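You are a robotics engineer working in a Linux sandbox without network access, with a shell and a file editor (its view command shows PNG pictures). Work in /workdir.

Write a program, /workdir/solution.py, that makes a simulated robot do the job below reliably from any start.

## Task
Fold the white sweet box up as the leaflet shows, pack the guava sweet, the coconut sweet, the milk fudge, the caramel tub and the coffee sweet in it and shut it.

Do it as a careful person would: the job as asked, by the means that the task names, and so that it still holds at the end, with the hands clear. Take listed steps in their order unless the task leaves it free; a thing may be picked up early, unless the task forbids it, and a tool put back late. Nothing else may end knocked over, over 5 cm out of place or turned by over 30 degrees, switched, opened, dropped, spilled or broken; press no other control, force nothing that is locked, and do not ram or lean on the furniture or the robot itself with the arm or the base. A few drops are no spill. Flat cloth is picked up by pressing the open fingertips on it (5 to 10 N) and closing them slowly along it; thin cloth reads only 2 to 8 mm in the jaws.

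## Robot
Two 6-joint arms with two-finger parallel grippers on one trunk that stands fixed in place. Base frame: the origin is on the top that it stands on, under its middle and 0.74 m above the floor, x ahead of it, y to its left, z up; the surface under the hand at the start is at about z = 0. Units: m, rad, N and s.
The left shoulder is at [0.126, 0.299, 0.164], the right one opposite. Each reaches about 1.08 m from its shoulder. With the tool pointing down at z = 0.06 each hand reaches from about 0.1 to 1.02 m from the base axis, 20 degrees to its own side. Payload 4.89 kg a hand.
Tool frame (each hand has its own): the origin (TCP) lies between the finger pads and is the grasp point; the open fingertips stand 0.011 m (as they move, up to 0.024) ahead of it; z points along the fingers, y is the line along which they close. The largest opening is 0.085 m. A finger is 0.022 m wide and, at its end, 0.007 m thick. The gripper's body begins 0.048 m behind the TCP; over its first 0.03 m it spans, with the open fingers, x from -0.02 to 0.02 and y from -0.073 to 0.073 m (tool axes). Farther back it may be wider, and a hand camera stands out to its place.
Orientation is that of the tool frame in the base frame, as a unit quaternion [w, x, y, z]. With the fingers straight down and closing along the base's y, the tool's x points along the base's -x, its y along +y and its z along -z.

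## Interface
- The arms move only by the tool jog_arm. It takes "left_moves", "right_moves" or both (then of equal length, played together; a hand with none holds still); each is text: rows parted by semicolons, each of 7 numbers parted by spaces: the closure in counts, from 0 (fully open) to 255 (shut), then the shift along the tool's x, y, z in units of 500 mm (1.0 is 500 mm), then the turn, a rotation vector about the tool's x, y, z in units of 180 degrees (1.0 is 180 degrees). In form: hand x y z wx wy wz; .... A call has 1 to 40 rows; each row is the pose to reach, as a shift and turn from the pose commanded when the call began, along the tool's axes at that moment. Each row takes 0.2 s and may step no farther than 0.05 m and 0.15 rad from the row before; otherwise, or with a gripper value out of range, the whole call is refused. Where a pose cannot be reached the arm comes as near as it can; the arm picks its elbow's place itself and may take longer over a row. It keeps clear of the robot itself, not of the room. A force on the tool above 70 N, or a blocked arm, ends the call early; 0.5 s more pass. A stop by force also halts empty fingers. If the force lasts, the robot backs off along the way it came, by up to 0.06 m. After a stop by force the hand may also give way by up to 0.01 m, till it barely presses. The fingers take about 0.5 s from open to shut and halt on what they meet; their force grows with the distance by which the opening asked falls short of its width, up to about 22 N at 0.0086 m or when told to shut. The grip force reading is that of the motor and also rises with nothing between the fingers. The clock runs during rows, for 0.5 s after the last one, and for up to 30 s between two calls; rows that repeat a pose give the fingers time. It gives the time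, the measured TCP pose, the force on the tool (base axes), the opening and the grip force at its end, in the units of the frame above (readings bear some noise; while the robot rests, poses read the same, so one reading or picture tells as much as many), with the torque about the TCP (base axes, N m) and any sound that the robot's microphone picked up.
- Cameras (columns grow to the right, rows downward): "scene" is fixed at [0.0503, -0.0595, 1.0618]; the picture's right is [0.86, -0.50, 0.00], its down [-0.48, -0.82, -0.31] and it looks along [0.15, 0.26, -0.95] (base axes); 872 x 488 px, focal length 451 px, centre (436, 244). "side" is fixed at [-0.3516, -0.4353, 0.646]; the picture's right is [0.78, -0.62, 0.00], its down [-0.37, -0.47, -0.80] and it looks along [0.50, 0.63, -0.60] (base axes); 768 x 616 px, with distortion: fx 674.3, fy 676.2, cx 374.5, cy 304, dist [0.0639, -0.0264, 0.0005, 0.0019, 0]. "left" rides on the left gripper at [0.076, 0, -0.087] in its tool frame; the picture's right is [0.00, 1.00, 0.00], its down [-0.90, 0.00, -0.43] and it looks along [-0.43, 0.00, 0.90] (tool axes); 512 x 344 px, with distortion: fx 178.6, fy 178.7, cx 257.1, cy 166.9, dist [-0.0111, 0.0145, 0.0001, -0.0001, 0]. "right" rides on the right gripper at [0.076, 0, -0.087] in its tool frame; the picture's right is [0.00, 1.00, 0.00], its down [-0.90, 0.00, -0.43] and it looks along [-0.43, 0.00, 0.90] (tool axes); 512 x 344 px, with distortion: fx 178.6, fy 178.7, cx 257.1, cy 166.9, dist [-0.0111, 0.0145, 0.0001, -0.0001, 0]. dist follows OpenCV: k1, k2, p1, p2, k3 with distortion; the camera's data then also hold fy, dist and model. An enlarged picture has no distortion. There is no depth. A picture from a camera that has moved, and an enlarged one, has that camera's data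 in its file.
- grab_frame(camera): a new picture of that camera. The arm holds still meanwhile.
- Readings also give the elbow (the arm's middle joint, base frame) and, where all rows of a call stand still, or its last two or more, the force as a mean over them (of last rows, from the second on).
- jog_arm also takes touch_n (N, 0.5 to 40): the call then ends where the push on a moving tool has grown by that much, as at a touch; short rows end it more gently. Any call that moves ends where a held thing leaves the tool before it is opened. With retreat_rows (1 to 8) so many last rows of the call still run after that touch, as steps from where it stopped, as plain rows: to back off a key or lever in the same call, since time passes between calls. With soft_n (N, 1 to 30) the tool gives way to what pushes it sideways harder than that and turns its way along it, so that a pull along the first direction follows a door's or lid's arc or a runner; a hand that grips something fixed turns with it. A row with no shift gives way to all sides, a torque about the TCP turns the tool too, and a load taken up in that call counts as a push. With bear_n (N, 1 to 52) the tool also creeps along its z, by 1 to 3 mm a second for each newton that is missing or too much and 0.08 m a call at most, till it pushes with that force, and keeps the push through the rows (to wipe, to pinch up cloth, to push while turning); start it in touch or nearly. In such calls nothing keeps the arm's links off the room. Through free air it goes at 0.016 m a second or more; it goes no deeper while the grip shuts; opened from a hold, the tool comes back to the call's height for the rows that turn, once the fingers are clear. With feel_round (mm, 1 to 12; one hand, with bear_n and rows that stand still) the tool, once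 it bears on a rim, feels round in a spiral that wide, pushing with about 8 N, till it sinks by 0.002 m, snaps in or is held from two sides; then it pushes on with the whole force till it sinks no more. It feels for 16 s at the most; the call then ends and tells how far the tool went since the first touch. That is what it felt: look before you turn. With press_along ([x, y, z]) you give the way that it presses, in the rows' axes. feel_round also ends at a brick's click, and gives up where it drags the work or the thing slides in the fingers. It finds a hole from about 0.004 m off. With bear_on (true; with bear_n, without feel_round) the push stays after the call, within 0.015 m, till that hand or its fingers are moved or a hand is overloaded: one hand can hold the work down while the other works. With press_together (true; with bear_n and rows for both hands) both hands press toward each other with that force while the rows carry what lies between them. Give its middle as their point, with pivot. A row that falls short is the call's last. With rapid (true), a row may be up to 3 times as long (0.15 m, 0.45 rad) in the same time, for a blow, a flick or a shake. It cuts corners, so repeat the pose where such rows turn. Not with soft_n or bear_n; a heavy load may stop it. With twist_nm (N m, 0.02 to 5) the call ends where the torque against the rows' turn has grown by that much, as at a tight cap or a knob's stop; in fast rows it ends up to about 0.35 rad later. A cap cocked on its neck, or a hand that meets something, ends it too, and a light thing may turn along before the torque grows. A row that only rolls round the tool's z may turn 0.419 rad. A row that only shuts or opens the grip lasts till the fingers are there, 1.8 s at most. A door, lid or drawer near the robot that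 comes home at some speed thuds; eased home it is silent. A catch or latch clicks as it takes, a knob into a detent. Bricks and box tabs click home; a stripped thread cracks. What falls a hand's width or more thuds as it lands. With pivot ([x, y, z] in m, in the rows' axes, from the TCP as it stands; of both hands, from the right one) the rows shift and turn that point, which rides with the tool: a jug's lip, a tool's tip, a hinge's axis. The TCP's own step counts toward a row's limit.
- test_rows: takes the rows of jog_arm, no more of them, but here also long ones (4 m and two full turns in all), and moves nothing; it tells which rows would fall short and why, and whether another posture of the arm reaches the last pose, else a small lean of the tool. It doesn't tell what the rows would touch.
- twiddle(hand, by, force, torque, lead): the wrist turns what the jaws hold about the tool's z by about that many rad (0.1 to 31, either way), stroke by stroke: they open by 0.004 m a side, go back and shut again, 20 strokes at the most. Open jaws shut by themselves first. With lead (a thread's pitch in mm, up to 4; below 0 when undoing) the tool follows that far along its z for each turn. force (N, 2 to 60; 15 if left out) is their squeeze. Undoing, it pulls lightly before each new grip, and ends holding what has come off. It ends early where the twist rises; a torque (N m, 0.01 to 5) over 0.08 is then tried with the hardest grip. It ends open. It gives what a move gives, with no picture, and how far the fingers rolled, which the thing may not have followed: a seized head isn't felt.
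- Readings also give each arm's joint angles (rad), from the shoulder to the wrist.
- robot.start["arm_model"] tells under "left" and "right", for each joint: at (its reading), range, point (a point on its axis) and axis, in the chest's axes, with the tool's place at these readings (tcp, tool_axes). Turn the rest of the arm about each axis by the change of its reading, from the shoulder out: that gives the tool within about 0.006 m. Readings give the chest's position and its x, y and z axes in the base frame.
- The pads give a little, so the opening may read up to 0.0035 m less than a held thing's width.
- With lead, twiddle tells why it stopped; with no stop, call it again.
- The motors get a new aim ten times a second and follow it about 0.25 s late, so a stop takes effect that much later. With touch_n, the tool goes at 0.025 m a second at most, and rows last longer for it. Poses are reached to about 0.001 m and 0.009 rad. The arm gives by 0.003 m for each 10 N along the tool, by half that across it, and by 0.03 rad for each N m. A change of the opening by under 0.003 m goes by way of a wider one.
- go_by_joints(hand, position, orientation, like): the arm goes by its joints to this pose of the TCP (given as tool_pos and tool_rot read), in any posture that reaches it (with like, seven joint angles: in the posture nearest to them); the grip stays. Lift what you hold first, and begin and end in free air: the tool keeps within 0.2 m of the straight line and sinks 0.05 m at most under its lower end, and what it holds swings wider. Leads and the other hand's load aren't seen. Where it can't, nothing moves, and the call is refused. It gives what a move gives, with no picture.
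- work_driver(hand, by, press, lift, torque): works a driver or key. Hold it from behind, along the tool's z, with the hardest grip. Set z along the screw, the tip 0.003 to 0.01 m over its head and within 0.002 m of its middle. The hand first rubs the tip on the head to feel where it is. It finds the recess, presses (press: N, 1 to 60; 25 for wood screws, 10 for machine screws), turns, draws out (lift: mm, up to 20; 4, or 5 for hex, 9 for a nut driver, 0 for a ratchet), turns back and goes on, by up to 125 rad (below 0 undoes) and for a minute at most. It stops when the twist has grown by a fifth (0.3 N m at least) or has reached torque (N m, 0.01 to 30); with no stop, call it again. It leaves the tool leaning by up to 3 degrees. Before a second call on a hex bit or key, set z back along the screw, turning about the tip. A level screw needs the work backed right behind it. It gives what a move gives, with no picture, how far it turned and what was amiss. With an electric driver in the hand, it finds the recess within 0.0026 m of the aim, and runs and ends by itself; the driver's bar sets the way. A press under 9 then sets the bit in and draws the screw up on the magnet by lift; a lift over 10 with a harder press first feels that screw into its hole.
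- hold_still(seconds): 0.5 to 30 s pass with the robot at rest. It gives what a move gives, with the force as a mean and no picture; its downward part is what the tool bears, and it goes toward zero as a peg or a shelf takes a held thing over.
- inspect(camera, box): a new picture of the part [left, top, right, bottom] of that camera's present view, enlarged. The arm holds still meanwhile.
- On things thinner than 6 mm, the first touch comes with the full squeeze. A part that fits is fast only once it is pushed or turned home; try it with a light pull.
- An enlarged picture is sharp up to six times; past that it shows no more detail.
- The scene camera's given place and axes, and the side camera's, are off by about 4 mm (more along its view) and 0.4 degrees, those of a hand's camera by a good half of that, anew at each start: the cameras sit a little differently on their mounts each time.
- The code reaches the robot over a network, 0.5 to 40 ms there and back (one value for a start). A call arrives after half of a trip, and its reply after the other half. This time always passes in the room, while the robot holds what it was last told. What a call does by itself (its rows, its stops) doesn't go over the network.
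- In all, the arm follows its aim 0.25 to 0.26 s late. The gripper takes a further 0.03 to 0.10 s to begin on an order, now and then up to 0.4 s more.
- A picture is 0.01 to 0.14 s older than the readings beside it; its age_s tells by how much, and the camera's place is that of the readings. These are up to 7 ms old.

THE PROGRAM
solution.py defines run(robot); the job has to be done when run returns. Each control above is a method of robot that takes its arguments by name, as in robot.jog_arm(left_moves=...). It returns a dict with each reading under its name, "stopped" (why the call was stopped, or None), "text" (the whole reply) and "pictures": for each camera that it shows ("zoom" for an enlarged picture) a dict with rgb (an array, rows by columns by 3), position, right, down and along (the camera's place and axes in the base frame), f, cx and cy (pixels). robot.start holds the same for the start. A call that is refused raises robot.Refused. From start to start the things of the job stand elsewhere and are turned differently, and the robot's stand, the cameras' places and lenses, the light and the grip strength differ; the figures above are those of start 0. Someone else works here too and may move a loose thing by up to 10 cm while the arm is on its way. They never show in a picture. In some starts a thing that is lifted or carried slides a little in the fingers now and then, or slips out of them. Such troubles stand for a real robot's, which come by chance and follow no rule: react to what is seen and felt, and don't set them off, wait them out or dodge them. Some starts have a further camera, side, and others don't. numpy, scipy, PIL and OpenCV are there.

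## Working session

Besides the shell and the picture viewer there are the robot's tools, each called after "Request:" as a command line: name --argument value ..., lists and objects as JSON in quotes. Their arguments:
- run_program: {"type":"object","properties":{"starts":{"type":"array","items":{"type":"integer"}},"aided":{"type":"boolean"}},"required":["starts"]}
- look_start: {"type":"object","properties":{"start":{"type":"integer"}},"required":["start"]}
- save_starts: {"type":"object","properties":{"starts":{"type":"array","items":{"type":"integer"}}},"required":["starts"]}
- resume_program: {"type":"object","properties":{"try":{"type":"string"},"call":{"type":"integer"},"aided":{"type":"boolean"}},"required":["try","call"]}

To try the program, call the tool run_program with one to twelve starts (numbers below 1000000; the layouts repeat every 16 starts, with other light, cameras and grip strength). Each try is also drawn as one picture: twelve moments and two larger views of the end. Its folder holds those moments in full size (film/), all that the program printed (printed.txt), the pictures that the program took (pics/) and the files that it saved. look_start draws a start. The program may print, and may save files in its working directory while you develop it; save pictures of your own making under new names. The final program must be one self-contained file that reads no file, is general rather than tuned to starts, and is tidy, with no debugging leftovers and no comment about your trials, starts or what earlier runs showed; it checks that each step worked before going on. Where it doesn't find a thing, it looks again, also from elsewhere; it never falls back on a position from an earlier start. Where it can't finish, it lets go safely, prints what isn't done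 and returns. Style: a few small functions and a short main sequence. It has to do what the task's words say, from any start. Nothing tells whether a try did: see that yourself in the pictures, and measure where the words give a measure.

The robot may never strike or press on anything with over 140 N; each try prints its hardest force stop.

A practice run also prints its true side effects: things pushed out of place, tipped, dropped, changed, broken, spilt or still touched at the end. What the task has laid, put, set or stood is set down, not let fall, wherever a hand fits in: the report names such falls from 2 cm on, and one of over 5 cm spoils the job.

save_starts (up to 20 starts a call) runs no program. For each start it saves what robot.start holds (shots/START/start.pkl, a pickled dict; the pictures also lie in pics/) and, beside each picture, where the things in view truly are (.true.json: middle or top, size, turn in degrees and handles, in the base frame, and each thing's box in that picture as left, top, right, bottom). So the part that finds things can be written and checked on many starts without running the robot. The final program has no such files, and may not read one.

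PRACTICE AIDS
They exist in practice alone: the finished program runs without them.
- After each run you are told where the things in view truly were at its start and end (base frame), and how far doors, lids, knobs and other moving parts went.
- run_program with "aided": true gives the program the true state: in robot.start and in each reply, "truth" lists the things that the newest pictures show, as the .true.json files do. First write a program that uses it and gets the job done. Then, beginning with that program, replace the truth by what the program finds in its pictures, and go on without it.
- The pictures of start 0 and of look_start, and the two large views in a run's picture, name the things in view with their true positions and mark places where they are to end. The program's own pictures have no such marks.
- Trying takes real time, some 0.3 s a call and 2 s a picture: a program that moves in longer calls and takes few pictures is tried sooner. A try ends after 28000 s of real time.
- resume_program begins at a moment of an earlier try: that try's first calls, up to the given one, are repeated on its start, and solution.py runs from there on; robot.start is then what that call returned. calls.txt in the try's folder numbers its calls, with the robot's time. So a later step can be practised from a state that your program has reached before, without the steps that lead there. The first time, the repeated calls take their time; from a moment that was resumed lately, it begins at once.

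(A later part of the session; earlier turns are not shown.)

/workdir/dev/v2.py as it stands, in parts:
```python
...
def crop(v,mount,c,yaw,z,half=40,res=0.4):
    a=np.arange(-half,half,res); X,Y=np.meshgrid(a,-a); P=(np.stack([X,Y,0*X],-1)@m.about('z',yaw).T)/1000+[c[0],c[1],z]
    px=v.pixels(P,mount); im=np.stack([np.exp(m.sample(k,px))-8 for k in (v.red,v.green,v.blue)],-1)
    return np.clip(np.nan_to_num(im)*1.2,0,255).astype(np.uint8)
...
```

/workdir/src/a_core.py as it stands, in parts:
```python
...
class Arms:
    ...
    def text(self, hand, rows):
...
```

Request:
run_program --starts '[202,204,206,207,209,210,212,213,214,215]'

```text
start 202: the program ran to its end; ended at 698 s after 417 calls; force stops 0; side effects: none; picture: runs/071_start202/film.png
truly, at the start (base frame, m): white sweet box middle [0.114, 0.175, 0.002], turned 179.0 degrees; guava sweet middle [0.315, 0.35, 0.018], turned -86.0 degrees; white sweet box inside top [0.114, 0.173, 0.003], turned 179.0 degrees; coconut sweet middle [0.315, 0.26, 0.018], turned -90.0 degrees; milk fudge middle [0.315, 0.17, 0.018], turned -96.0 degrees; caramel tub middle [0.315, 0.08, 0.018], turned -90.0 degrees; coffee sweet middle [0.315, -0.01, 0.018], turned -87.0 degrees; sweet box leaflet middle [0.511, 0.136, 0.133], turned -93.0 degrees; yellow face cloth middle [0.356, 0.663, 0.02], its own corners [[0.258, 0.677, 0.003], [0.335, 0.605, 0.003], [0.529, 0.682, 0.003], [0.325, 0.773, 0.005]], 34% lying open; sweets board middle [0.315, 0.17, 0.005], turned -90.0 degrees; white sweet box left back ear middle [0.228, 0.065, 0.002], turned to 0.0 degrees (shut 90.0, open 0.0); white sweet box left lid wing middle [0.217, -0.042, 0.002], turned to 0.0 degrees (shut 90.0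, open 0.0); white sweet box left side middle [0.23, 0.173, 0.002], turned to 0.0 degrees (shut 90.0, open 0.0)
truly, at the end (base frame, m): white sweet box middle [0.087, 0.197, 0.002], turned 90.0 degrees; guava sweet middle [0.117, 0.226, 0.012], turned -93.0 degrees; white sweet box inside top [0.086, 0.197, 0.003], turned 90.0 degrees; coconut sweet middle [0.055, 0.248, 0.012], turned -90.0 degrees; milk fudge middle [0.055, 0.195, 0.012], turned -90.0 degrees; caramel tub middle [0.055, 0.146, 0.012], turned -90.0 degrees; coffee sweet middle [0.112, 0.167, 0.012], turned -90.0 degrees; white sweet box wall top middle [0.168, 0.197, 0.051], turned to 87.0 degrees (shut 90.0, open 0.0); white sweet box lid flap middle [0.16, 0.197, 0.03], turned to 87.1 degrees (shut 90.0, open 0.0); white sweet box front wall middle [0.172, 0.197, 0.026], turned to 89.4 degrees (shut 90.0, open 0.0); white sweet box inner wall middle [0.164, 0.197, 0.027], turned to 92.1 degrees (shut 90.0, open 0.0); white sweet box back wall middle [0.002, 0.196, 0.026], turned to 87.5 degrees (shut 90.0, open 0.0); white sweet box right front ear middle [0.168, 0.259, 0.026], turned to 89.6 degrees (shut 90.0, open 0.0); white sweet box left front ear middle [0.168, 0.135, 0.026], turned to 89.6 degrees (shut 90.0, open 0.0); white sweet box lid middle [0.08, 0.197, 0.05], turned to 92.5 degrees (shut 90.0, open 0.0); white sweet box right back ear middle [0.006, 0.26, 0.026], turned to 89.5 degrees (shut 90.0, open 0.0)
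truly, parts that move: white sweet box left back ear turns from 90 (shut) to 0 (open) degrees: 0 at the start, -78.9 to 172 on the way, 89.5 at the end; white sweet box left lid wing turns from 90 (shut) to 0 (open) degrees: 0 at the start, 0 to 172 on the way, 101.5 at the end; white sweet box left side turns from 90 (shut) to 0 (open) degrees: 0 at the start, 0 to 161.2 on the way, 90.6 at the end; white sweet box lid flap turns from 90 (shut) to 0 (open) degrees: 0 at the start, -38.8 to 101.4 on the way, 87.1 at the end; white sweet box lid turns from 90 (shut) to 0 (open) degrees: 0 at the start, -1.6 to 92.5 on the way, 92.5 at the end; white sweet box back wall turns from 90 (shut) to 0 (open) degrees: -0 at the start, -0.8 to 90.6 on the way, 87.5 at the end; white sweet box left front ear turns from 90 (shut) to 0 (open) degrees: -0 at the start, -78.9 to 172 on the way, 89.6 at the end; white sweet box front wall turns from 90 (shut) to 0 (open) degrees: -0 at the start, -0 to 90.6 on the way, 89.4 at the end
Trying again: the lid does not go home.
The box is folded, packed and shut.

start 204: the program ran to its end; ended at 644 s after 389 calls; force stops 0; side effects: none; picture: runs/071_start204/film.png
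truly, at the start (base frame, m): white sweet box middle [0.085, 0.176, 0.002], turned -179.0 degrees; guava sweet middle [0.299, 0.297, 0.018], turned -86.0 degrees; white sweet box inside top [0.085, 0.175, 0.003], turned -179.0 degrees; coconut sweet middle [0.299, 0.207, 0.018], turned -90.0 degrees; milk fudge middle [0.298, 0.117, 0.018], turned -96.0 degrees; caramel tub middle [0.298, 0.027, 0.018], turned -90.0 degrees; coffee sweet middle [0.298, -0.063, 0.018], turned -87.0 degrees; sweet box leaflet middle [0.513, 0.045, 0.133], turned -73.0 degrees; yellow face cloth middle [0.356, 0.613, 0.02], its own corners [[0.258, 0.627, 0.003], [0.335, 0.555, 0.003], [0.529, 0.632, 0.003], [0.325, 0.723, 0.005]], 34% lying open; sweets board middle [0.298, 0.117, 0.005], turned -90.0 degrees; white sweet box left back ear middle [0.203, 0.07, 0.002], turned to 0.0 degrees (shut 90.0, open 0.0); white sweet box left side middle [0.202, 0.178, 0.002], turned to 0.0 degrees (shut 90.0, open 0.0); white sweet box left lid wing middle [0.195, -0.037, 0.002], turned to 0.0 degrees (shut 90.0, open 0.0); white sweet box left front ear middle [0.2, 0.288, 0.002], turned to -0.0 degrees (shut 90.0, open 0.0)
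truly, at the end (base frame, m): white sweet box middle [0.084, 0.195, 0.002], turned 90.0 degrees; guava sweet middle [0.113, 0.225, 0.012], turned -92.0 degrees; coconut sweet middle [0.05, 0.245, 0.012], turned -90.0 degrees; milk fudge middle [0.052, 0.196, 0.012], turned -90.0 degrees; caramel tub middle [0.051, 0.144, 0.012], turned -90.0 degrees; coffee sweet middle [0.11, 0.166, 0.012], turned -90.0 degrees; white sweet box wall top middle [0.165, 0.195, 0.051], turned to 88.6 degrees (shut 90.0, open 0.0); white sweet box lid flap middle [0.157, 0.195, 0.032], turned to 87.5 degrees (shut 90.0, open 0.0); white sweet box front wall middle [0.168, 0.195, 0.026], turned to 89.4 degrees (shut 90.0, open 0.0); white sweet box inner wall middle [0.161, 0.195, 0.027], turned to 90.5 degrees (shut 90.0, open 0.0); white sweet box back wall middle [-0.001, 0.195, 0.026], turned to 87.4 degrees (shut 90.0, open 0.0); white sweet box left front ear middle [0.165, 0.133, 0.026], turned to 89.6 degrees (shut 90.0, open 0.0); white sweet box lid middle [0.077, 0.195, 0.051], turned to 92.1 degrees (shut 90.0, open 0.0); white sweet box right back ear middle [0.003, 0.259, 0.026], turned to 89.4 degrees (shut 90.0, open 0.0); white sweet box left back ear middle [0.003, 0.131, 0.026], turned to 89.4 degrees (shut 90.0, open 0.0); white sweet box right lid wing middle [0.08, 0.278, 0.033], turned to 101.6 degrees (shut 90.0, open 0.0)
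truly, parts that move: white sweet box left back ear turns from 90 (shut) to 0 (open) degrees: 0 at the start, -78.9 to 172 on the way, 89.4 at the end; white sweet box left side turns from 90 (shut) to 0 (open) degrees: 0 at the start, 0 to 161.3 on the way, 90.3 at the end; white sweet box left lid wing turns from 90 (shut) to 0 (open) degrees: 0 at the start, 0 to 172 on the way, 101.5 at the end; white sweet box left front ear turns from 90 (shut) to 0 (open) degrees: -0 at the start, -78.9 to 172 on the way, 89.6 at the end; white sweet box lid flap turns from 90 (shut) to 0 (open) degrees: 0 at the start, -38.8 to 104.7 on the way, 87.5 at the end; white sweet box lid turns from 90 (shut) to 0 (open) degrees: 0 at the start, -1.5 to 92.1 on the way, 92.1 at the end; white sweet box front wall turns from 90 (shut) to 0 (open) degrees: -0 at the start, -0.1 to 90.6 on the way, 89.4 at the end; white sweet box wall top turns from 90 (shut) to 0 (open) degrees: -0 at the start, -0 to 97.7 on the way, 88.6 at the end
The box is folded, packed and shut.

start 206: the program ran to its end; ended at 699 s after 410 calls; force stops 0; side effects: none; picture: runs/071_start206/film.png
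truly, at the start (base frame, m): white sweet box middle [0.026, -0.148, 0.002], turned -179.0 degrees; guava sweet middle [0.244, 0.043, 0.018], turned -81.0 degrees; white sweet box inside top [0.026, -0.15, 0.003], turned -179.0 degrees; coconut sweet middle [0.252, -0.046, 0.018], turned -85.0 degrees; milk fudge middle [0.26, -0.136, 0.018], turned -91.0 degrees; caramel tub middle [0.268, -0.225, 0.018], turned -85.0 degrees; coffee sweet middle [0.276, -0.315, 0.018], turned -82.0 degrees; sweet box leaflet middle [0.44, -0.107, 0.133], turned -88.0 degrees; red sock middle [0.294, -0.603, 0.008], its own corners (two of the hem, then the upper outer ends) [[0.153, -0.571, 0.012], [0.289, -0.669, 0.008], [0.446, -0.591, 0.011], [0.418, -0.542, 0.016]], the middle of its top edge [0.266, -0.599, 0.006], 100% lying open; red sock middle [0.294, -0.599, 0.002], its own corners (two of the hem, then the upper outer ends) [[0.152, -0.567, 0.004], [0.289, -0.666, 0.002], [0.447, -0.588, 0.003], [0.417, -0.536, 0.006]], the middle of its top edge [0.266, -0.595, 0.001], 100% lying open; sweets board middle [0.26, -0.136, 0.005], turned -85.0 degrees
truly, at the end (base frame, m): white sweet box middle [0.081, -0.196, 0.002], turned 90.0 degrees; guava sweet middle [0.11, -0.226, 0.012], turned -88.0 degrees; white sweet box inside top [0.08, -0.196, 0.003], turned 90.0 degrees; coconut sweet middle [0.048, -0.247, 0.012], turned -81.0 degrees; milk fudge middle [0.049, -0.195, 0.012], turned -90.0 degrees; caramel tub middle [0.049, -0.144, 0.012], turned -81.0 degrees; coffee sweet middle [0.106, -0.165, 0.012], turned -90.0 degrees; white sweet box wall top middle [0.162, -0.196, 0.051], turned to 88.3 degrees (shut 90.0, open 0.0); white sweet box lid flap middle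 [0.154, -0.196, 0.031], turned to 87.2 degrees (shut 90.0, open 0.0); white sweet box front wall middle [0.166, -0.196, 0.026], turned to 89.4 degrees (shut 90.0, open 0.0); white sweet box inner wall middle [0.159, -0.196, 0.027], turned to 90.9 degrees (shut 90.0, open 0.0); white sweet box back wall middle [-0.004, -0.196, 0.026], turned to 87.5 degrees (shut 90.0, open 0.0); white sweet box left front ear middle [0.162, -0.258, 0.026], turned to 89.6 degrees (shut 90.0, open 0.0); white sweet box right front ear middle [0.162, -0.134, 0.025], turned to 89.6 degrees (shut 90.0, open 0.0); white sweet box lid middle [0.074, -0.196, 0.051], turned to 92.4 degrees (shut 90.0, open 0.0); white sweet box left back ear middle [0.0, -0.26, 0.026], turned to 89.4 degrees (shut 90.0, open 0.0)
truly, parts that move: white sweet box left front ear turns from 90 (shut) to 0 (open) degrees: -0 at the start, -78.9 to 172 on the way, 89.6 at the end; white sweet box inner wall turns from 90 (shut) to 0 (open) degrees: 0 at the start, 0 to 109.1 on the way, 90.9 at the end; white sweet box left back ear turns from 90 (shut) to 0 (open) degrees: 0 at the start, -78.9 to 172 on the way, 89.4 at the end; white sweet box left side turns from 90 (shut) to 0 (open) degrees: 0 at the start, 0 to 161.4 on the way, 90 at the end; white sweet box left lid wing turns from 90 (shut) to 0 (open) degrees: 0 at the start, 0 to 172 on the way, 101.4 at the end; white sweet box back wall turns from 90 (shut) to 0 (open) degrees: -0 at the start, -0.4 to 90.5 on the way, 87.5 at the end; white sweet box lid turns from 90 (shut) to 0 (open) degrees: 0 at the start, -1.3 to 92.4 on the way, 92.4 at the end; white sweet box front wall turns from 90 (shut) to 0 (open) degrees: -0 at the start, -0 to 90.6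 on the way, 89.4 at the end
The box is folded, packed and shut.

start 207: the program ran to its end; ended at 643 s after 391 calls; force stops 0; side effects: none; picture: runs/071_start207/film.png
truly, at the start (base frame, m): white sweet box middle [0.071, 0.223, 0.002], turned -160.0 degrees; guava sweet middle [0.321, 0.348, 0.018], turned -86.0 degrees; white sweet box inside top [0.071, 0.222, 0.003], turned -160.0 degrees; coconut sweet middle [0.321, 0.258, 0.018], turned -90.0 degrees; milk fudge middle [0.322, 0.168, 0.018], turned -96.0 degrees; caramel tub middle [0.322, 0.078, 0.018], turned -90.0 degrees; coffee sweet middle [0.322, -0.012, 0.018], turned -87.0 degrees; sweet box leaflet middle [0.517, 0.21, 0.133], turned -85.0 degrees; yellow face cloth middle [0.356, 0.663, 0.02], its own corners [[0.258, 0.677, 0.003], [0.335, 0.605, 0.003], [0.529, 0.682, 0.003], [0.325, 0.773, 0.005]], 34% lying open; sweets board middle [0.322, 0.168, 0.005], turned -90.0 degrees; white sweet box left lid wing middle [0.244, 0.057, 0.002], turned to 0.0 degrees (shut 90.0, open 0.0); white sweet box left back ear middle [0.217, 0.161, 0.002], turned to 0.0 degrees (shut 90.0, open 0.0)
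truly, at the end (base frame, m): white sweet box middle [0.084, 0.196, 0.002], turned 90.0 degrees; guava sweet middle [0.112, 0.225, 0.012], turned -91.0 degrees; white sweet box inside top [0.083, 0.196, 0.003], turned 90.0 degrees; coconut sweet middle [0.051, 0.247, 0.012], turned -89.0 degrees; caramel tub middle [0.049, 0.143, 0.012], turned -89.0 degrees; coffee sweet middle [0.11, 0.165, 0.012], turned -90.0 degrees; white sweet box wall top middle [0.165, 0.196, 0.051], turned to 87.6 degrees (shut 90.0, open 0.0); white sweet box lid flap middle [0.157, 0.196, 0.03], turned to 86.9 degrees (shut 90.0, open 0.0); white sweet box front wall middle [0.169, 0.196, 0.026], turned to 89.4 degrees (shut 90.0, open 0.0); white sweet box inner wall middle [0.162, 0.196, 0.027], turned to 91.6 degrees (shut 90.0, open 0.0); white sweet box back wall middle [-0.001, 0.196, 0.026], turned to 87.5 degrees (shut 90.0, open 0.0); white sweet box right front ear middle [0.165, 0.258, 0.026], turned to 89.6 degrees (shut 90.0, open 0.0); white sweet box left front ear middle [0.165, 0.134, 0.026], turned to 89.6 degrees (shut 90.0, open 0.0); white sweet box lid middle [0.077, 0.196, 0.05], turned to 92.8 degrees (shut 90.0, open 0.0); white sweet box right back ear middle [0.003, 0.26, 0.026], turned to 89.4 degrees (shut 90.0, open 0.0); white sweet box left back ear middle [0.003, 0.132, 0.026], turned to 89.4 degrees (shut 90.0, open 0.0)
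truly, parts that move: white sweet box left lid wing turns from 90 (shut) to 0 (open) degrees: 0 at the start, 0 to 172 on the way, 101.5 at the end; white sweet box left back ear turns from 90 (shut) to 0 (open) degrees: 0 at the start, -78.9 to 172 on the way, 89.4 at the end; white sweet box lid flap turns from 90 (shut) to 0 (open) degrees: 0 at the start, -40.8 to 102.8 on the way, 86.9 at the end; white sweet box lid turns from 90 (shut) to 0 (open) degrees: 0 at the start, -1.5 to 92.8 on the way, 92.8 at the end; white sweet box right lid wing turns from 90 (shut) to 0 (open) degrees: 0 at the start, 0 to 172 on the way, 101.7 at the end; white sweet box left side turns from 90 (shut) to 0 (open) degrees: 0 at the start, 0 to 161.3 on the way, 90.1 at the end; white sweet box back wall turns from 90 (shut) to 0 (open) degrees: -0 at the start, -0.6 to 90.5 on the way, 87.5 at the end; white sweet box front wall turns from 90 (shut) to 0 (open) degrees: -0 at the start, -0 to 90.6 on the way, 89.4 at the end
The box is folded, packed and shut.

start 209: the program ran to its end; ended at 650 s after 389 calls; force stops 0; side effects: none; picture: runs/071_start209/film.png
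truly, at the start (base frame, m): white sweet box middle [0.097, 0.189, 0.002], turned 177.0 degrees; guava sweet middle [0.315, 0.298, 0.018], turned -89.0 degrees; white sweet box inside top [0.097, 0.188, 0.003], turned 177.0 degrees; coconut sweet middle [0.311, 0.208, 0.018], turned -93.0 degrees; milk fudge middle [0.307, 0.118, 0.018], turned -99.0 degrees; caramel tub middle [0.302, 0.028, 0.018], turned -93.0 degrees; coffee sweet middle [0.298, -0.062, 0.018], turned -90.0 degrees; sweet box leaflet middle [0.509, 0.083, 0.133], turned -88.0 degrees; yellow face cloth middle [0.356, 0.613, 0.02], its own corners [[0.258, 0.627, 0.003], [0.335, 0.555, 0.003], [0.529, 0.632, 0.003], [0.325, 0.723, 0.005]], 34% lying open; sweets board middle [0.307, 0.118, 0.005], turned -93.0 degrees; white sweet box left back ear middle [0.208, 0.076, 0.002], turned to 0.0 degrees (shut 90.0, open 0.0); white sweet box left side middle [0.213, 0.184, 0.002], turned to 0.0 degrees (shut 90.0, open 0.0); white sweet box left lid wing middle [0.193, -0.031, 0.002], turned to 0.0 degrees (shut 90.0, open 0.0); white sweet box left front ear middle [0.218, 0.294, 0.002], turned to -0.0 degrees (shut 90.0, open 0.0); white sweet box back wall middle [0.092, 0.081, 0.002], turned to -0.0 degrees (shut 90.0, open 0.0)
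truly, at the end (base frame, m): white sweet box middle [0.091, 0.195, 0.002], turned 91.0 degrees; guava sweet middle [0.122, 0.225, 0.012], turned -91.0 degrees; coconut sweet middle [0.06, 0.247, 0.012], turned -92.0 degrees; milk fudge middle [0.06, 0.195, 0.012], turned -89.0 degrees; caramel tub middle [0.058, 0.141, 0.012], turned -89.0 degrees; coffee sweet middle [0.119, 0.164, 0.012], turned -89.0 degrees; white sweet box wall top middle [0.173, 0.197, 0.051], turned to 87.6 degrees (shut 90.0, open 0.0); white sweet box lid flap middle [0.164, 0.196, 0.031], turned to 87.4 degrees (shut 90.0, open 0.0); white sweet box front wall middle [0.176, 0.197, 0.026], turned to 89.4 degrees (shut 90.0, open 0.0); white sweet box inner wall middle [0.169, 0.197, 0.027], turned to 91.6 degrees (shut 90.0, open 0.0); white sweet box back wall middle [0.006, 0.194, 0.026], turned to 87.4 degrees (shut 90.0, open 0.0); white sweet box left front ear middle [0.173, 0.134, 0.026], turned to 89.6 degrees (shut 90.0, open 0.0); white sweet box lid middle [0.084, 0.195, 0.051], turned to 92.2 degrees (shut 90.0, open 0.0); white sweet box right back ear middle [0.009, 0.258, 0.026], turned to 89.4 degrees (shut 90.0, open 0.0); white sweet box left back ear middle [0.012, 0.13, 0.026], turned to 89.4 degrees (shut 90.0, open 0.0); white sweet box right lid wing middle [0.086, 0.278, 0.032], turned to 101.5 degrees (shut 90.0, open 0.0)
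truly, parts that move: white sweet box left back ear turns from 90 (shut) to 0 (open) degrees: 0 at the start, -78.9 to 172 on the way, 89.4 at the end; white sweet box left side turns from 90 (shut) to 0 (open) degrees: 0 at the start, 0 to 161.1 on the way, 90.2 at the end; white sweet box left lid wing turns from 90 (shut) to 0 (open) degrees: 0 at the start, 0 to 172 on the way, 101.5 at the end; white sweet box left front ear turns from 90 (shut) to 0 (open) degrees: -0 at the start, -78.9 to 172 on the way, 89.6 at the end; white sweet box back wall turns from 90 (shut) to 0 (open) degrees: -0 at the start, -1.4 to 90.5 on the way, 87.4 at the end; white sweet box lid flap turns from 90 (shut) to 0 (open) degrees: 0 at the start, -38.7 to 103.6 on the way, 87.4 at the end; white sweet box lid turns from 90 (shut) to 0 (open) degrees: 0 at the start, -1.4 to 92.2 on the way, 92.2 at the end; white sweet box front wall turns from 90 (shut) to 0 (open) degrees: -0 at the start, -0 to 90.6 on the way, 89.4 at the end
The box is folded, packed and shut.

start 210: the program ran to its end; ended at 634 s after 389 calls; force stops 0; side effects: none; picture: runs/071_start210/film.png
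truly, at the start (base frame, m): white sweet box middle [0.011, 0.196, 0.002], turned 162.0 degrees; guava sweet middle [0.248, 0.346, 0.018], turned -84.0 degrees; white sweet box inside top [0.011, 0.194, 0.003], turned 162.0 degrees; coconut sweet middle [0.251, 0.256, 0.018], turned -88.0 degrees; milk fudge middle [0.254, 0.166, 0.018], turned -94.0 degrees; caramel tub middle [0.257, 0.076, 0.018], turned -88.0 degrees; coffee sweet middle [0.259, -0.014, 0.018], turned -85.0 degrees; sweet box leaflet middle [0.437, 0.12, 0.133], turned -93.0 degrees; yellow face cloth middle [0.306, 0.663, 0.02], its own corners [[0.208, 0.677, 0.003], [0.285, 0.605, 0.003], [0.479, 0.682, 0.003], [0.275, 0.773, 0.005]], 34% lying open; sweets board middle [0.254, 0.166, 0.005], turned -88.0 degrees; white sweet box left front ear middle [0.156, 0.264, 0.002], turned to -0.0 degrees (shut 90.0, open 0.0); white sweet box inner wall middle [0.062, 0.352, 0.002], turned to -0.0 degrees (shut 90.0, open 0.0)
truly, at the end (base frame, m): white sweet box middle [0.084, 0.193, 0.002], turned 90.0 degrees; guava sweet middle [0.113, 0.224, 0.012], turned -91.0 degrees; white sweet box inside top [0.082, 0.193, 0.003], turned 90.0 degrees; coconut sweet middle [0.051, 0.246, 0.012], turned -88.0 degrees; milk fudge middle [0.051, 0.194, 0.012], turned -90.0 degrees; caramel tub middle [0.048, 0.141, 0.012], turned -87.0 degrees; coffee sweet middle [0.109, 0.16, 0.012], turned -90.0 degrees; white sweet box wall top middle [0.165, 0.193, 0.051], turned to 88.5 degrees (shut 90.0, open 0.0); white sweet box lid flap middle [0.157, 0.193, 0.03], turned to 87.0 degrees (shut 90.0, open 0.0); white sweet box front wall middle [0.168, 0.193, 0.026], turned to 89.4 degrees (shut 90.0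, open 0.0); white sweet box inner wall middle [0.161, 0.193, 0.027], turned to 90.6 degrees (shut 90.0, open 0.0); white sweet box back wall middle [-0.001, 0.193, 0.026], turned to 87.5 degrees (shut 90.0, open 0.0); white sweet box right front ear middle [0.165, 0.255, 0.026], turned to 89.6 degrees (shut 90.0, open 0.0); white sweet box left front ear middle [0.165, 0.131, 0.026], turned to 89.6 degrees (shut 90.0, open 0.0); white sweet box lid middle [0.077, 0.193, 0.05], turned to 92.7 degrees (shut 90.0, open 0.0); white sweet box right back ear middle [0.003, 0.257, 0.026], turned to 89.4 degrees (shut 90.0, open 0.0)
truly, parts that move: white sweet box left front ear turns from 90 (shut) to 0 (open) degrees: -0 at the start, -78.8 to 172 on the way, 89.6 at the end; white sweet box inner wall turns from 90 (shut) to 0 (open) degrees: -0 at the start, -0 to 108.5 on the way, 90.6 at the end; white sweet box left lid wing turns from 90 (shut) to 0 (open) degrees: 0 at the start, 0 to 172 on the way, 101.6 at the end; white sweet box left back ear turns from 90 (shut) to 0 (open) degrees: 0 at the start, -78.8 to 172 on the way, 89.4 at the end; white sweet box left side turns from 90 (shut) to 0 (open) degrees: 0 at the start, 0 to 161.3 on the way, 90.1 at the end; white sweet box front wall turns from 90 (shut) to 0 (open) degrees: -0 at the start, -0 to 90.6 on the way, 89.4 at the end; white sweet box wall top turns from 90 (shut) to 0 (open) degrees: -0 at the start, -0 to 97.5 on the way, 88.5 at the end; white sweet box back wall turns from 90 (shut) to 0 (open) degrees: -0 at the start, -0.1 to 90.5 on the way, 87.5 at the end
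The box is folded, packed and shut.

start 212: the program ran to its end; ended at 625 s after 379 calls; force stops 0; side effects: none; picture: runs/071_start212/film.png
truly, at the start (base frame, m): white sweet box middle [0.02, 0.185, 0.002], turned 177.0 degrees; guava sweet middle [0.273, 0.346, 0.018], turned -89.0 degrees; white sweet box inside top [0.02, 0.183, 0.003], turned 177.0 degrees; coconut sweet middle [0.269, 0.257, 0.018], turned -93.0 degrees; milk fudge middle [0.265, 0.167, 0.018], turned -99.0 degrees; caramel tub middle [0.261, 0.077, 0.018], turned -93.0 degrees; coffee sweet middle [0.257, -0.013, 0.018], turned -90.0 degrees; sweet box leaflet middle [0.472, 0.198, 0.133], turned -91.0 degrees; yellow face cloth middle [0.306, 0.663, 0.02], its own corners [[0.208, 0.677, 0.003], [0.285, 0.605, 0.003], [0.479, 0.682, 0.003], [0.275, 0.773, 0.005]], 34% lying open; sweets board middle [0.265, 0.167, 0.005], turned -93.0 degrees
truly, at the end (base frame, m): white sweet box middle [0.084, 0.196, 0.002], turned 90.0 degrees; guava sweet middle [0.114, 0.226, 0.012], turned -92.0 degrees; white sweet box inside top [0.082, 0.196, 0.003], turned 90.0 degrees; coconut sweet middle [0.053, 0.247, 0.012], turned -93.0 degrees; milk fudge middle [0.052, 0.196, 0.012], turned -90.0 degrees; caramel tub middle [0.053, 0.144, 0.012], turned -93.0 degrees; coffee sweet middle [0.111, 0.166, 0.012], turned -90.0 degrees; white sweet box wall top middle [0.165, 0.196, 0.051], turned to 89.1 degrees (shut 90.0, open 0.0); white sweet box lid flap middle [0.157, 0.196, 0.03], turned to 86.9 degrees (shut 90.0, open 0.0); white sweet box front wall middle [0.168, 0.196, 0.026], turned to 89.4 degrees (shut 90.0, open 0.0); white sweet box inner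 wall middle [0.161, 0.196, 0.027], turned to 90.1 degrees (shut 90.0, open 0.0); white sweet box back wall middle [-0.001, 0.195, 0.026], turned to 87.5 degrees (shut 90.0, open 0.0); white sweet box right front ear middle [0.165, 0.258, 0.026], turned to 89.6 degrees (shut 90.0, open 0.0); white sweet box left front ear middle [0.165, 0.134, 0.026], turned to 89.6 degrees (shut 90.0, open 0.0); white sweet box lid middle [0.077, 0.196, 0.05], turned to 92.7 degrees (shut 90.0, open 0.0); white sweet box right back ear middle [0.003, 0.259, 0.026], turned to 89.4 degrees (shut 90.0, open 0.0)
truly, parts that move: white sweet box left lid wing turns from 90 (shut) to 0 (open) degrees: 0 at the start, 0 to 172 on the way, 101.7 at the end; white sweet box lid flap turns from 90 (shut) to 0 (open) degrees: 0 at the start, -37.5 to 103.7 on the way, 86.9 at the end; white sweet box left back ear turns from 90 (shut) to 0 (open) degrees: 0 at the start, -78.9 to 172 on the way, 89.4 at the end; white sweet box lid turns from 90 (shut) to 0 (open) degrees: 0 at the start, -1.1 to 92.7 on the way, 92.7 at the end; white sweet box left side turns from 90 (shut) to 0 (open) degrees: 0 at the start, 0 to 161.3 on the way, 90.1 at the end; white sweet box left front ear turns from 90 (shut) to 0 (open) degrees: -0 at the start, -78.9 to 172 on the way, 89.6 at the end; white sweet box front wall turns from 90 (shut) to 0 (open) degrees: -0 at the start, -0 to 90.6 on the way, 89.4 at the end; white sweet box wall top turns from 90 (shut) to 0 (open) degrees: -0 at the start, -0 to 97.7 on the way, 89.1 at the end
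The box is folded, packed and shut.

start 213: the program ran to its end; ended at 645 s after 395 calls; force stops 0; side effects: none; picture: runs/071_start213/film.png
truly, at the start (base frame, m): white sweet box middle [0.061, 0.247, 0.002], turned 170.0 degrees; guava sweet middle [0.28, 0.344, 0.018], turned -88.0 degrees; white sweet box inside top [0.061, 0.246, 0.003], turned 170.0 degrees; coconut sweet middle [0.277, 0.254, 0.018], turned -92.0 degrees; milk fudge middle [0.275, 0.164, 0.018], turned -98.0 degrees; caramel tub middle [0.272, 0.074, 0.018], turned -92.0 degrees; coffee sweet middle [0.27, -0.016, 0.018], turned -89.0 degrees; sweet box leaflet middle [0.452, 0.111, 0.133], turned -91.0 degrees; sweets board middle [0.275, 0.164, 0.005], turned -92.0 degrees; yellow face cloth middle [0.306, 0.663, 0.02], its own corners [[0.208, 0.677, 0.003], [0.285, 0.605, 0.003], [0.479, 0.682, 0.003], [0.275, 0.773, 0.005]], 34% lying open; white sweet box left back ear middle [0.157, 0.121, 0.002], turned to 0.0 degrees (shut 90.0, open 0.0); white sweet box left lid wing middle [0.129, 0.017, 0.002], turned to 0.0 degrees (shut 90.0, open 0.0); white sweet box left side middle [0.176, 0.228, 0.002], turned to 0.0 degrees (shut 90.0, open 0.0)
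truly, at the end (base frame, m): white sweet box middle [0.089, 0.194, 0.002], turned 91.0 degrees; guava sweet middle [0.116, 0.225, 0.012], turned -91.0 degrees; white sweet box inside top [0.087, 0.194, 0.003], turned 91.0 degrees; coconut sweet middle [0.055, 0.247, 0.012], turned -94.0 degrees; milk fudge middle [0.057, 0.194, 0.012], turned -89.0 degrees; caramel tub middle [0.052, 0.142, 0.012], turned -87.0 degrees; coffee sweet middle [0.115, 0.166, 0.012], turned -90.0 degrees; white sweet box wall top middle [0.17, 0.195, 0.051], turned to 87.5 degrees (shut 90.0, open 0.0); white sweet box lid flap middle [0.161, 0.195, 0.03], turned to 87.0 degrees (shut 90.0, open 0.0); white sweet box front wall middle [0.173, 0.195, 0.026], turned to 89.4 degrees (shut 90.0, open 0.0); white sweet box inner wall middle [0.166, 0.195, 0.027], turned to 91.7 degrees (shut 90.0, open 0.0); white sweet box back wall middle [0.003, 0.193, 0.026], turned to 87.5 degrees (shut 90.0, open 0.0); white sweet box left front ear middle [0.17, 0.133, 0.026], turned to 89.6 degrees (shut 90.0, open 0.0); white sweet box lid middle [0.082, 0.194, 0.05], turned to 92.7 degrees (shut 90.0, open 0.0); white sweet box right back ear middle [0.007, 0.257, 0.026], turned to 89.4 degrees (shut 90.0, open 0.0); white sweet box left back ear middle [0.008, 0.129, 0.026], turned to 89.4 degrees (shut 90.0, open 0.0)
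truly, parts that move: white sweet box left back ear turns from 90 (shut) to 0 (open) degrees: 0 at the start, -78.9 to 172 on the way, 89.4 at the end; white sweet box left lid wing turns from 90 (shut) to 0 (open) degrees: 0 at the start, 0 to 172 on the way, 101.6 at the end; white sweet box left side turns from 90 (shut) to 0 (open) degrees: 0 at the start, 0 to 161.2 on the way, 90.2 at the end; white sweet box lid flap turns from 90 (shut) to 0 (open) degrees: 0 at the start, -38.2 to 103.5 on the way, 87 at the end; white sweet box left front ear turns from 90 (shut) to 0 (open) degrees: -0 at the start, -78.8 to 172 on the way, 89.6 at the end; white sweet box back wall turns from 90 (shut) to 0 (open) degrees: -0 at the start, -0.1 to 90.5 on the way, 87.5 at the end; white sweet box front wall turns from 90 (shut) to 0 (open) degrees: -0 at the start, -0 to 90.6 on the way, 89.4 at the end; white sweet box wall top turns from 90 (shut) to 0 (open) degrees: -0 at the start, -0 to 97.6 on the way, 87.5 at the end
The box is folded, packed and shut.

start 214: the program ran to its end; ended at 654 s after 398 calls; force stops 0; side effects: none; picture: runs/071_start214/film.png
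truly, at the start (base frame, m): white sweet box middle [0.011, 0.201, 0.002], turned 162.0 degrees; guava sweet middle [0.253, 0.349, 0.018], turned -86.0 degrees; white sweet box inside top [0.01, 0.199, 0.003], turned 162.0 degrees; coconut sweet middle [0.252, 0.259, 0.018], turned -90.0 degrees; milk fudge middle [0.252, 0.169, 0.018], turned -96.0 degrees; caramel tub middle [0.251, 0.079, 0.018], turned -90.0 degrees; coffee sweet middle [0.251, -0.011, 0.018], turned -87.0 degrees; yellow face cloth middle [0.306, 0.663, 0.02], its own corners [[0.208, 0.677, 0.003], [0.285, 0.605, 0.003], [0.479, 0.682, 0.003], [0.275, 0.773, 0.005]], 34% lying open; sweet box leaflet middle [0.455, 0.163, 0.133], turned -103.0 degrees; sweets board middle [0.252, 0.169, 0.005], turned -90.0 degrees
truly, at the end (base frame, m): white sweet box middle [0.086, 0.193, 0.002], turned 90.0 degrees; guava sweet middle [0.116, 0.221, 0.012], turned -92.0 degrees; white sweet box inside top [0.084, 0.193, 0.003], turned 90.0 degrees; coconut sweet middle [0.053, 0.245, 0.012], turned -90.0 degrees; milk fudge middle [0.053, 0.195, 0.012], turned -90.0 degrees; caramel tub middle [0.051, 0.14, 0.012], turned -88.0 degrees; coffee sweet middle [0.113, 0.161, 0.012], turned -89.0 degrees; white sweet box wall top middle [0.167, 0.194, 0.051], turned to 88.0 degrees (shut 90.0, open 0.0); white sweet box lid flap middle [0.159, 0.194, 0.03], turned to 87.1 degrees (shut 90.0, open 0.0); white sweet box front wall middle [0.17, 0.194, 0.026], turned to 89.4 degrees (shut 90.0, open 0.0); white sweet box inner wall middle [0.163, 0.194, 0.027], turned to 91.2 degrees (shut 90.0, open 0.0); white sweet box back wall middle [0.001, 0.193, 0.026], turned to 87.5 degrees (shut 90.0, open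 0.0); white sweet box right front ear middle [0.166, 0.256, 0.026], turned to 89.6 degrees (shut 90.0, open 0.0); white sweet box left front ear middle [0.167, 0.132, 0.026], turned to 89.6 degrees (shut 90.0, open 0.0); white sweet box lid middle [0.079, 0.193, 0.05], turned to 92.6 degrees (shut 90.0, open 0.0); white sweet box right back ear middle [0.004, 0.257, 0.026], turned to 89.4 degrees (shut 90.0, open 0.0)
truly, parts that move: white sweet box left lid wing turns from 90 (shut) to 0 (open) degrees: 0 at the start, 0 to 172 on the way, 101.7 at the end; white sweet box left back ear turns from 90 (shut) to 0 (open) degrees: 0 at the start, -78.9 to 172 on the way, 89.4 at the end; white sweet box left front ear turns from 90 (shut) to 0 (open) degrees: -0 at the start, -78.8 to 172 on the way, 89.6 at the end; white sweet box left side turns from 90 (shut) to 0 (open) degrees: 0 at the start, 0 to 161.2 on the way, 90.1 at the end; white sweet box front wall turns from 90 (shut) to 0 (open) degrees: -0 at the start, -0.1 to 90.6 on the way, 89.4 at the end; white sweet box wall top turns from 90 (shut) to 0 (open) degrees: -0 at the start, -0 to 97.5 on the way, 88 at the end; white sweet box inner wall turns from 90 (shut) to 0 (open) degrees: -0 at the start, -0 to 108.6 on the way, 91.2 at the end; white sweet box back wall turns from 90 (shut) to 0 (open) degrees: -0 at the start, -0.1 to 90.5 on the way, 87.5 at the end
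The box is folded, packed and shut.

start 215: the program ran to its end; ended at 632 s after 382 calls; force stops 0; side effects: none; picture: runs/071_start215/film.png
truly, at the start (base frame, m): white sweet box middle [0.014, 0.187, 0.002], turned -178.0 degrees; guava sweet middle [0.262, 0.352, 0.018], turned -89.0 degrees; white sweet box inside top [0.014, 0.185, 0.003], turned -178.0 degrees; coconut sweet middle [0.258, 0.262, 0.018], turned -93.0 degrees; milk fudge middle [0.254, 0.172, 0.018], turned -99.0 degrees; caramel tub middle [0.249, 0.083, 0.018], turned -93.0 degrees; coffee sweet middle [0.245, -0.007, 0.018], turned -90.0 degrees; sweet box leaflet middle [0.471, 0.202, 0.133], turned -79.0 degrees; sweets board middle [0.254, 0.172, 0.005], turned -93.0 degrees; yellow face cloth middle [0.306, 0.663, 0.02], its own corners [[0.208, 0.677, 0.003], [0.285, 0.605, 0.003], [0.479, 0.682, 0.003], [0.275, 0.773, 0.005]], 34% lying open; white sweet box left back ear middle [0.134, 0.083, 0.002], turned to 0.0 degrees (shut 90.0, open 0.0); white sweet box left lid wing middle [0.128, -0.024, 0.002], turned to 0.0 degrees (shut 90.0, open 0.0); white sweet box left side middle [0.13, 0.191, 0.002], turned to 0.0 degrees (shut 90.0, open 0.0)
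truly, at the end (base frame, m): white sweet box middle [0.082, 0.194, 0.002], turned 91.0 degrees; guava sweet middle [0.114, 0.226, 0.012], turned -91.0 degrees; white sweet box inside top [0.08, 0.194, 0.003], turned 91.0 degrees; coconut sweet middle [0.049, 0.247, 0.012], turned -92.0 degrees; milk fudge middle [0.053, 0.192, 0.012], turned -90.0 degrees; caramel tub middle [0.048, 0.144, 0.012], turned -90.0 degrees; coffee sweet middle [0.11, 0.163, 0.012], turned -90.0 degrees; white sweet box wall top middle [0.163, 0.195, 0.051], turned to 87.6 degrees (shut 90.0, open 0.0); white sweet box lid flap middle [0.155, 0.195, 0.029], turned to 86.8 degrees (shut 90.0, open 0.0); white sweet box front wall middle [0.167, 0.195, 0.026], turned to 89.4 degrees (shut 90.0, open 0.0); white sweet box inner wall middle [0.159, 0.195, 0.027], turned to 91.6 degrees (shut 90.0, open 0.0); white sweet box back wall middle [-0.003, 0.193, 0.026], turned to 87.5 degrees (shut 90.0, open 0.0); white sweet box right front ear middle [0.162, 0.257, 0.026], turned to 89.6 degrees (shut 90.0, open 0.0); white sweet box left front ear middle [0.164, 0.133, 0.026], turned to 89.6 degrees (shut 90.0, open 0.0); white sweet box right back ear middle [0.0, 0.257, 0.026], turned to 89.4 degrees (shut 90.0, open 0.0); white sweet box lid middle [0.075, 0.194, 0.05], turned to 92.9 degrees (shut 90.0, open 0.0)
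truly, parts that move: white sweet box left back ear turns from 90 (shut) to 0 (open) degrees: 0 at the start, -78.9 to 172 on the way, 89.4 at the end; white sweet box left lid wing turns from 90 (shut) to 0 (open) degrees: 0 at the start, 0 to 172 on the way, 101.7 at the end; white sweet box left side turns from 90 (shut) to 0 (open) degrees: 0 at the start, 0 to 161.3 on the way, 90.1 at the end; white sweet box lid flap turns from 90 (shut) to 0 (open) degrees: 0 at the start, -37.9 to 101.8 on the way, 86.8 at the end; white sweet box lid turns from 90 (shut) to 0 (open) degrees: 0 at the start, -1.4 to 92.9 on the way, 92.9 at the end; white sweet box left front ear turns from 90 (shut) to 0 (open) degrees: -0 at the start, -78.9 to 172 on the way, 89.6 at the end; white sweet box front wall turns from 90 (shut) to 0 (open) degrees: -0 at the start, -0 to 90.6 on the way, 89.4 at the end; white sweet box back wall turns from 90 (shut) to 0 (open) degrees: -0 at the start, -0.5 to 90.6 on the way, 87.5 at the end
The box is folded, packed and shut.
```

View /workdir/runs/071_start207/film.png

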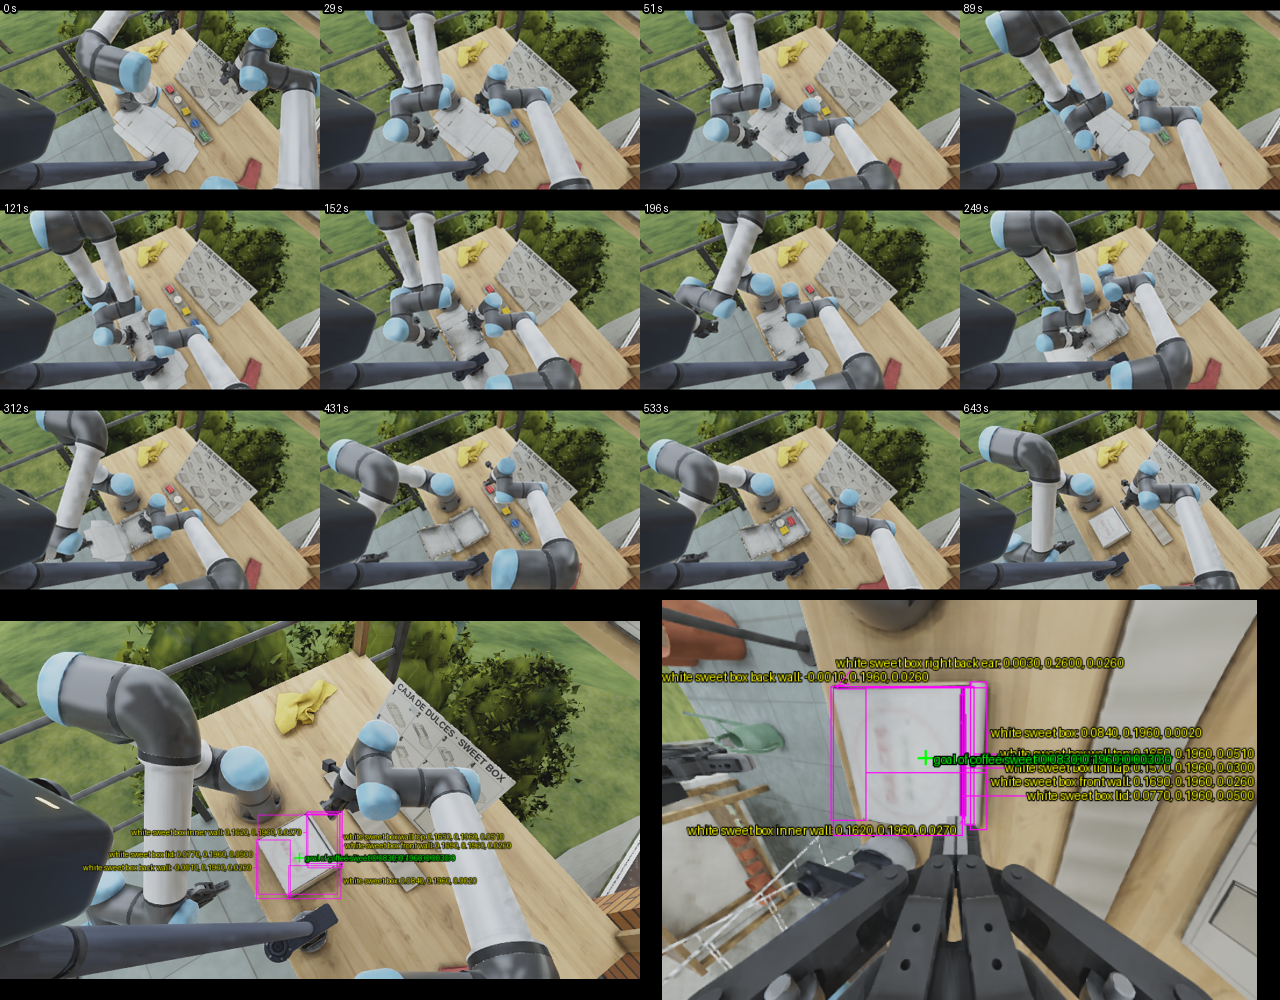

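```bash
cd /workdir; cmp solution.py old/final_a.py && echo same; ls runs/071_start207/pics/*.png | tail -8; ls runs/071_start202/pics/*.png | tail -5; tail -42 runs/071_start202/calls.txt | tr '\n' ';' | sed 's/ s jog_arm//g'
```

```text
same
runs/071_start207/pics/376_right.png
runs/071_start207/pics/378_right.png
runs/071_start207/pics/381_right.png
runs/071_start207/pics/383_right.png
runs/071_start207/pics/397_right.png
runs/071_start207/pics/408_right.png
runs/071_start207/pics/410_right.png
runs/071_start207/pics/438_right.png
runs/071_start202/pics/411_right.png
runs/071_start202/pics/414_right.png
runs/071_start202/pics/438_right.png
runs/071_start202/pics/440_right.png
runs/071_start202/pics/466_right.png
376 628.4;377 629.8;378 631.6;379 633.0;380 634.3;381 635.4;382 636.6;383 637.7;384 640.3;385 641.2;386 643.4;387 645.5;388 649.0 s hold_still;389 650.4;390 650.4 s grab_frame;391 651.8;392 651.9 s grab_frame;393 656.6;394 659.8;395 661.3;396 662.5;397 666.2;398 667.9;399 669.9;400 671.0;401 672.4;402 673.7;403 675.0;404 676.4;405 677.5;406 678.7;407 679.8;408 682.4;409 683.3;410 684.2;411 685.2;412 690.7 s hold_still;413 692.0;414 693.4;415 696.9 s hold_still;416 698.3;417 698.3 s grab_frame;
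```

```bash
cd /workdir; cat > dev/ends.py <<'EOF'
import sys,glob
from PIL import Image,ImageDraw
T=[]
for d in sorted(glob.glob(f'runs/{sys.argv[1]}_start*')):
    P=sorted((f for f in glob.glob(d+'/pics/*.png') if f[-8:] in ('left.png','ight.png')),key=lambda f:int(f.split('/')[-1].split('_')[0]))
    n=[int(f.split('/')[-1].split('_')[0]) for f in P]
    k=len(P)-2
    while n[k]-n[k-1]>20 or n[k]-n[k-2]>20 and n[k]-n[k-1]<3 and n[k-1]-n[k-2]>20: k-=1
    for f in [P[k]]+P[k+1::2]:
        im=Image.open(f).convert('RGB').crop((130,30,380,210)); ImageDraw.Draw(im).text((2,2),d.split('start')[1]+' '+f.split('/')[-1][:3],fill=(255,0,255)); T.append(im)
W=6; S=Image.new('RGB',(250*W,180*(-(-len(T)//W))))
for i,im in enumerate(T): S.paste(im,(i%W*250,i//W*180))
S.save('/tmp/a.png')
EOF
python3 dev/ends.py 071
```

```text
(no output)
```

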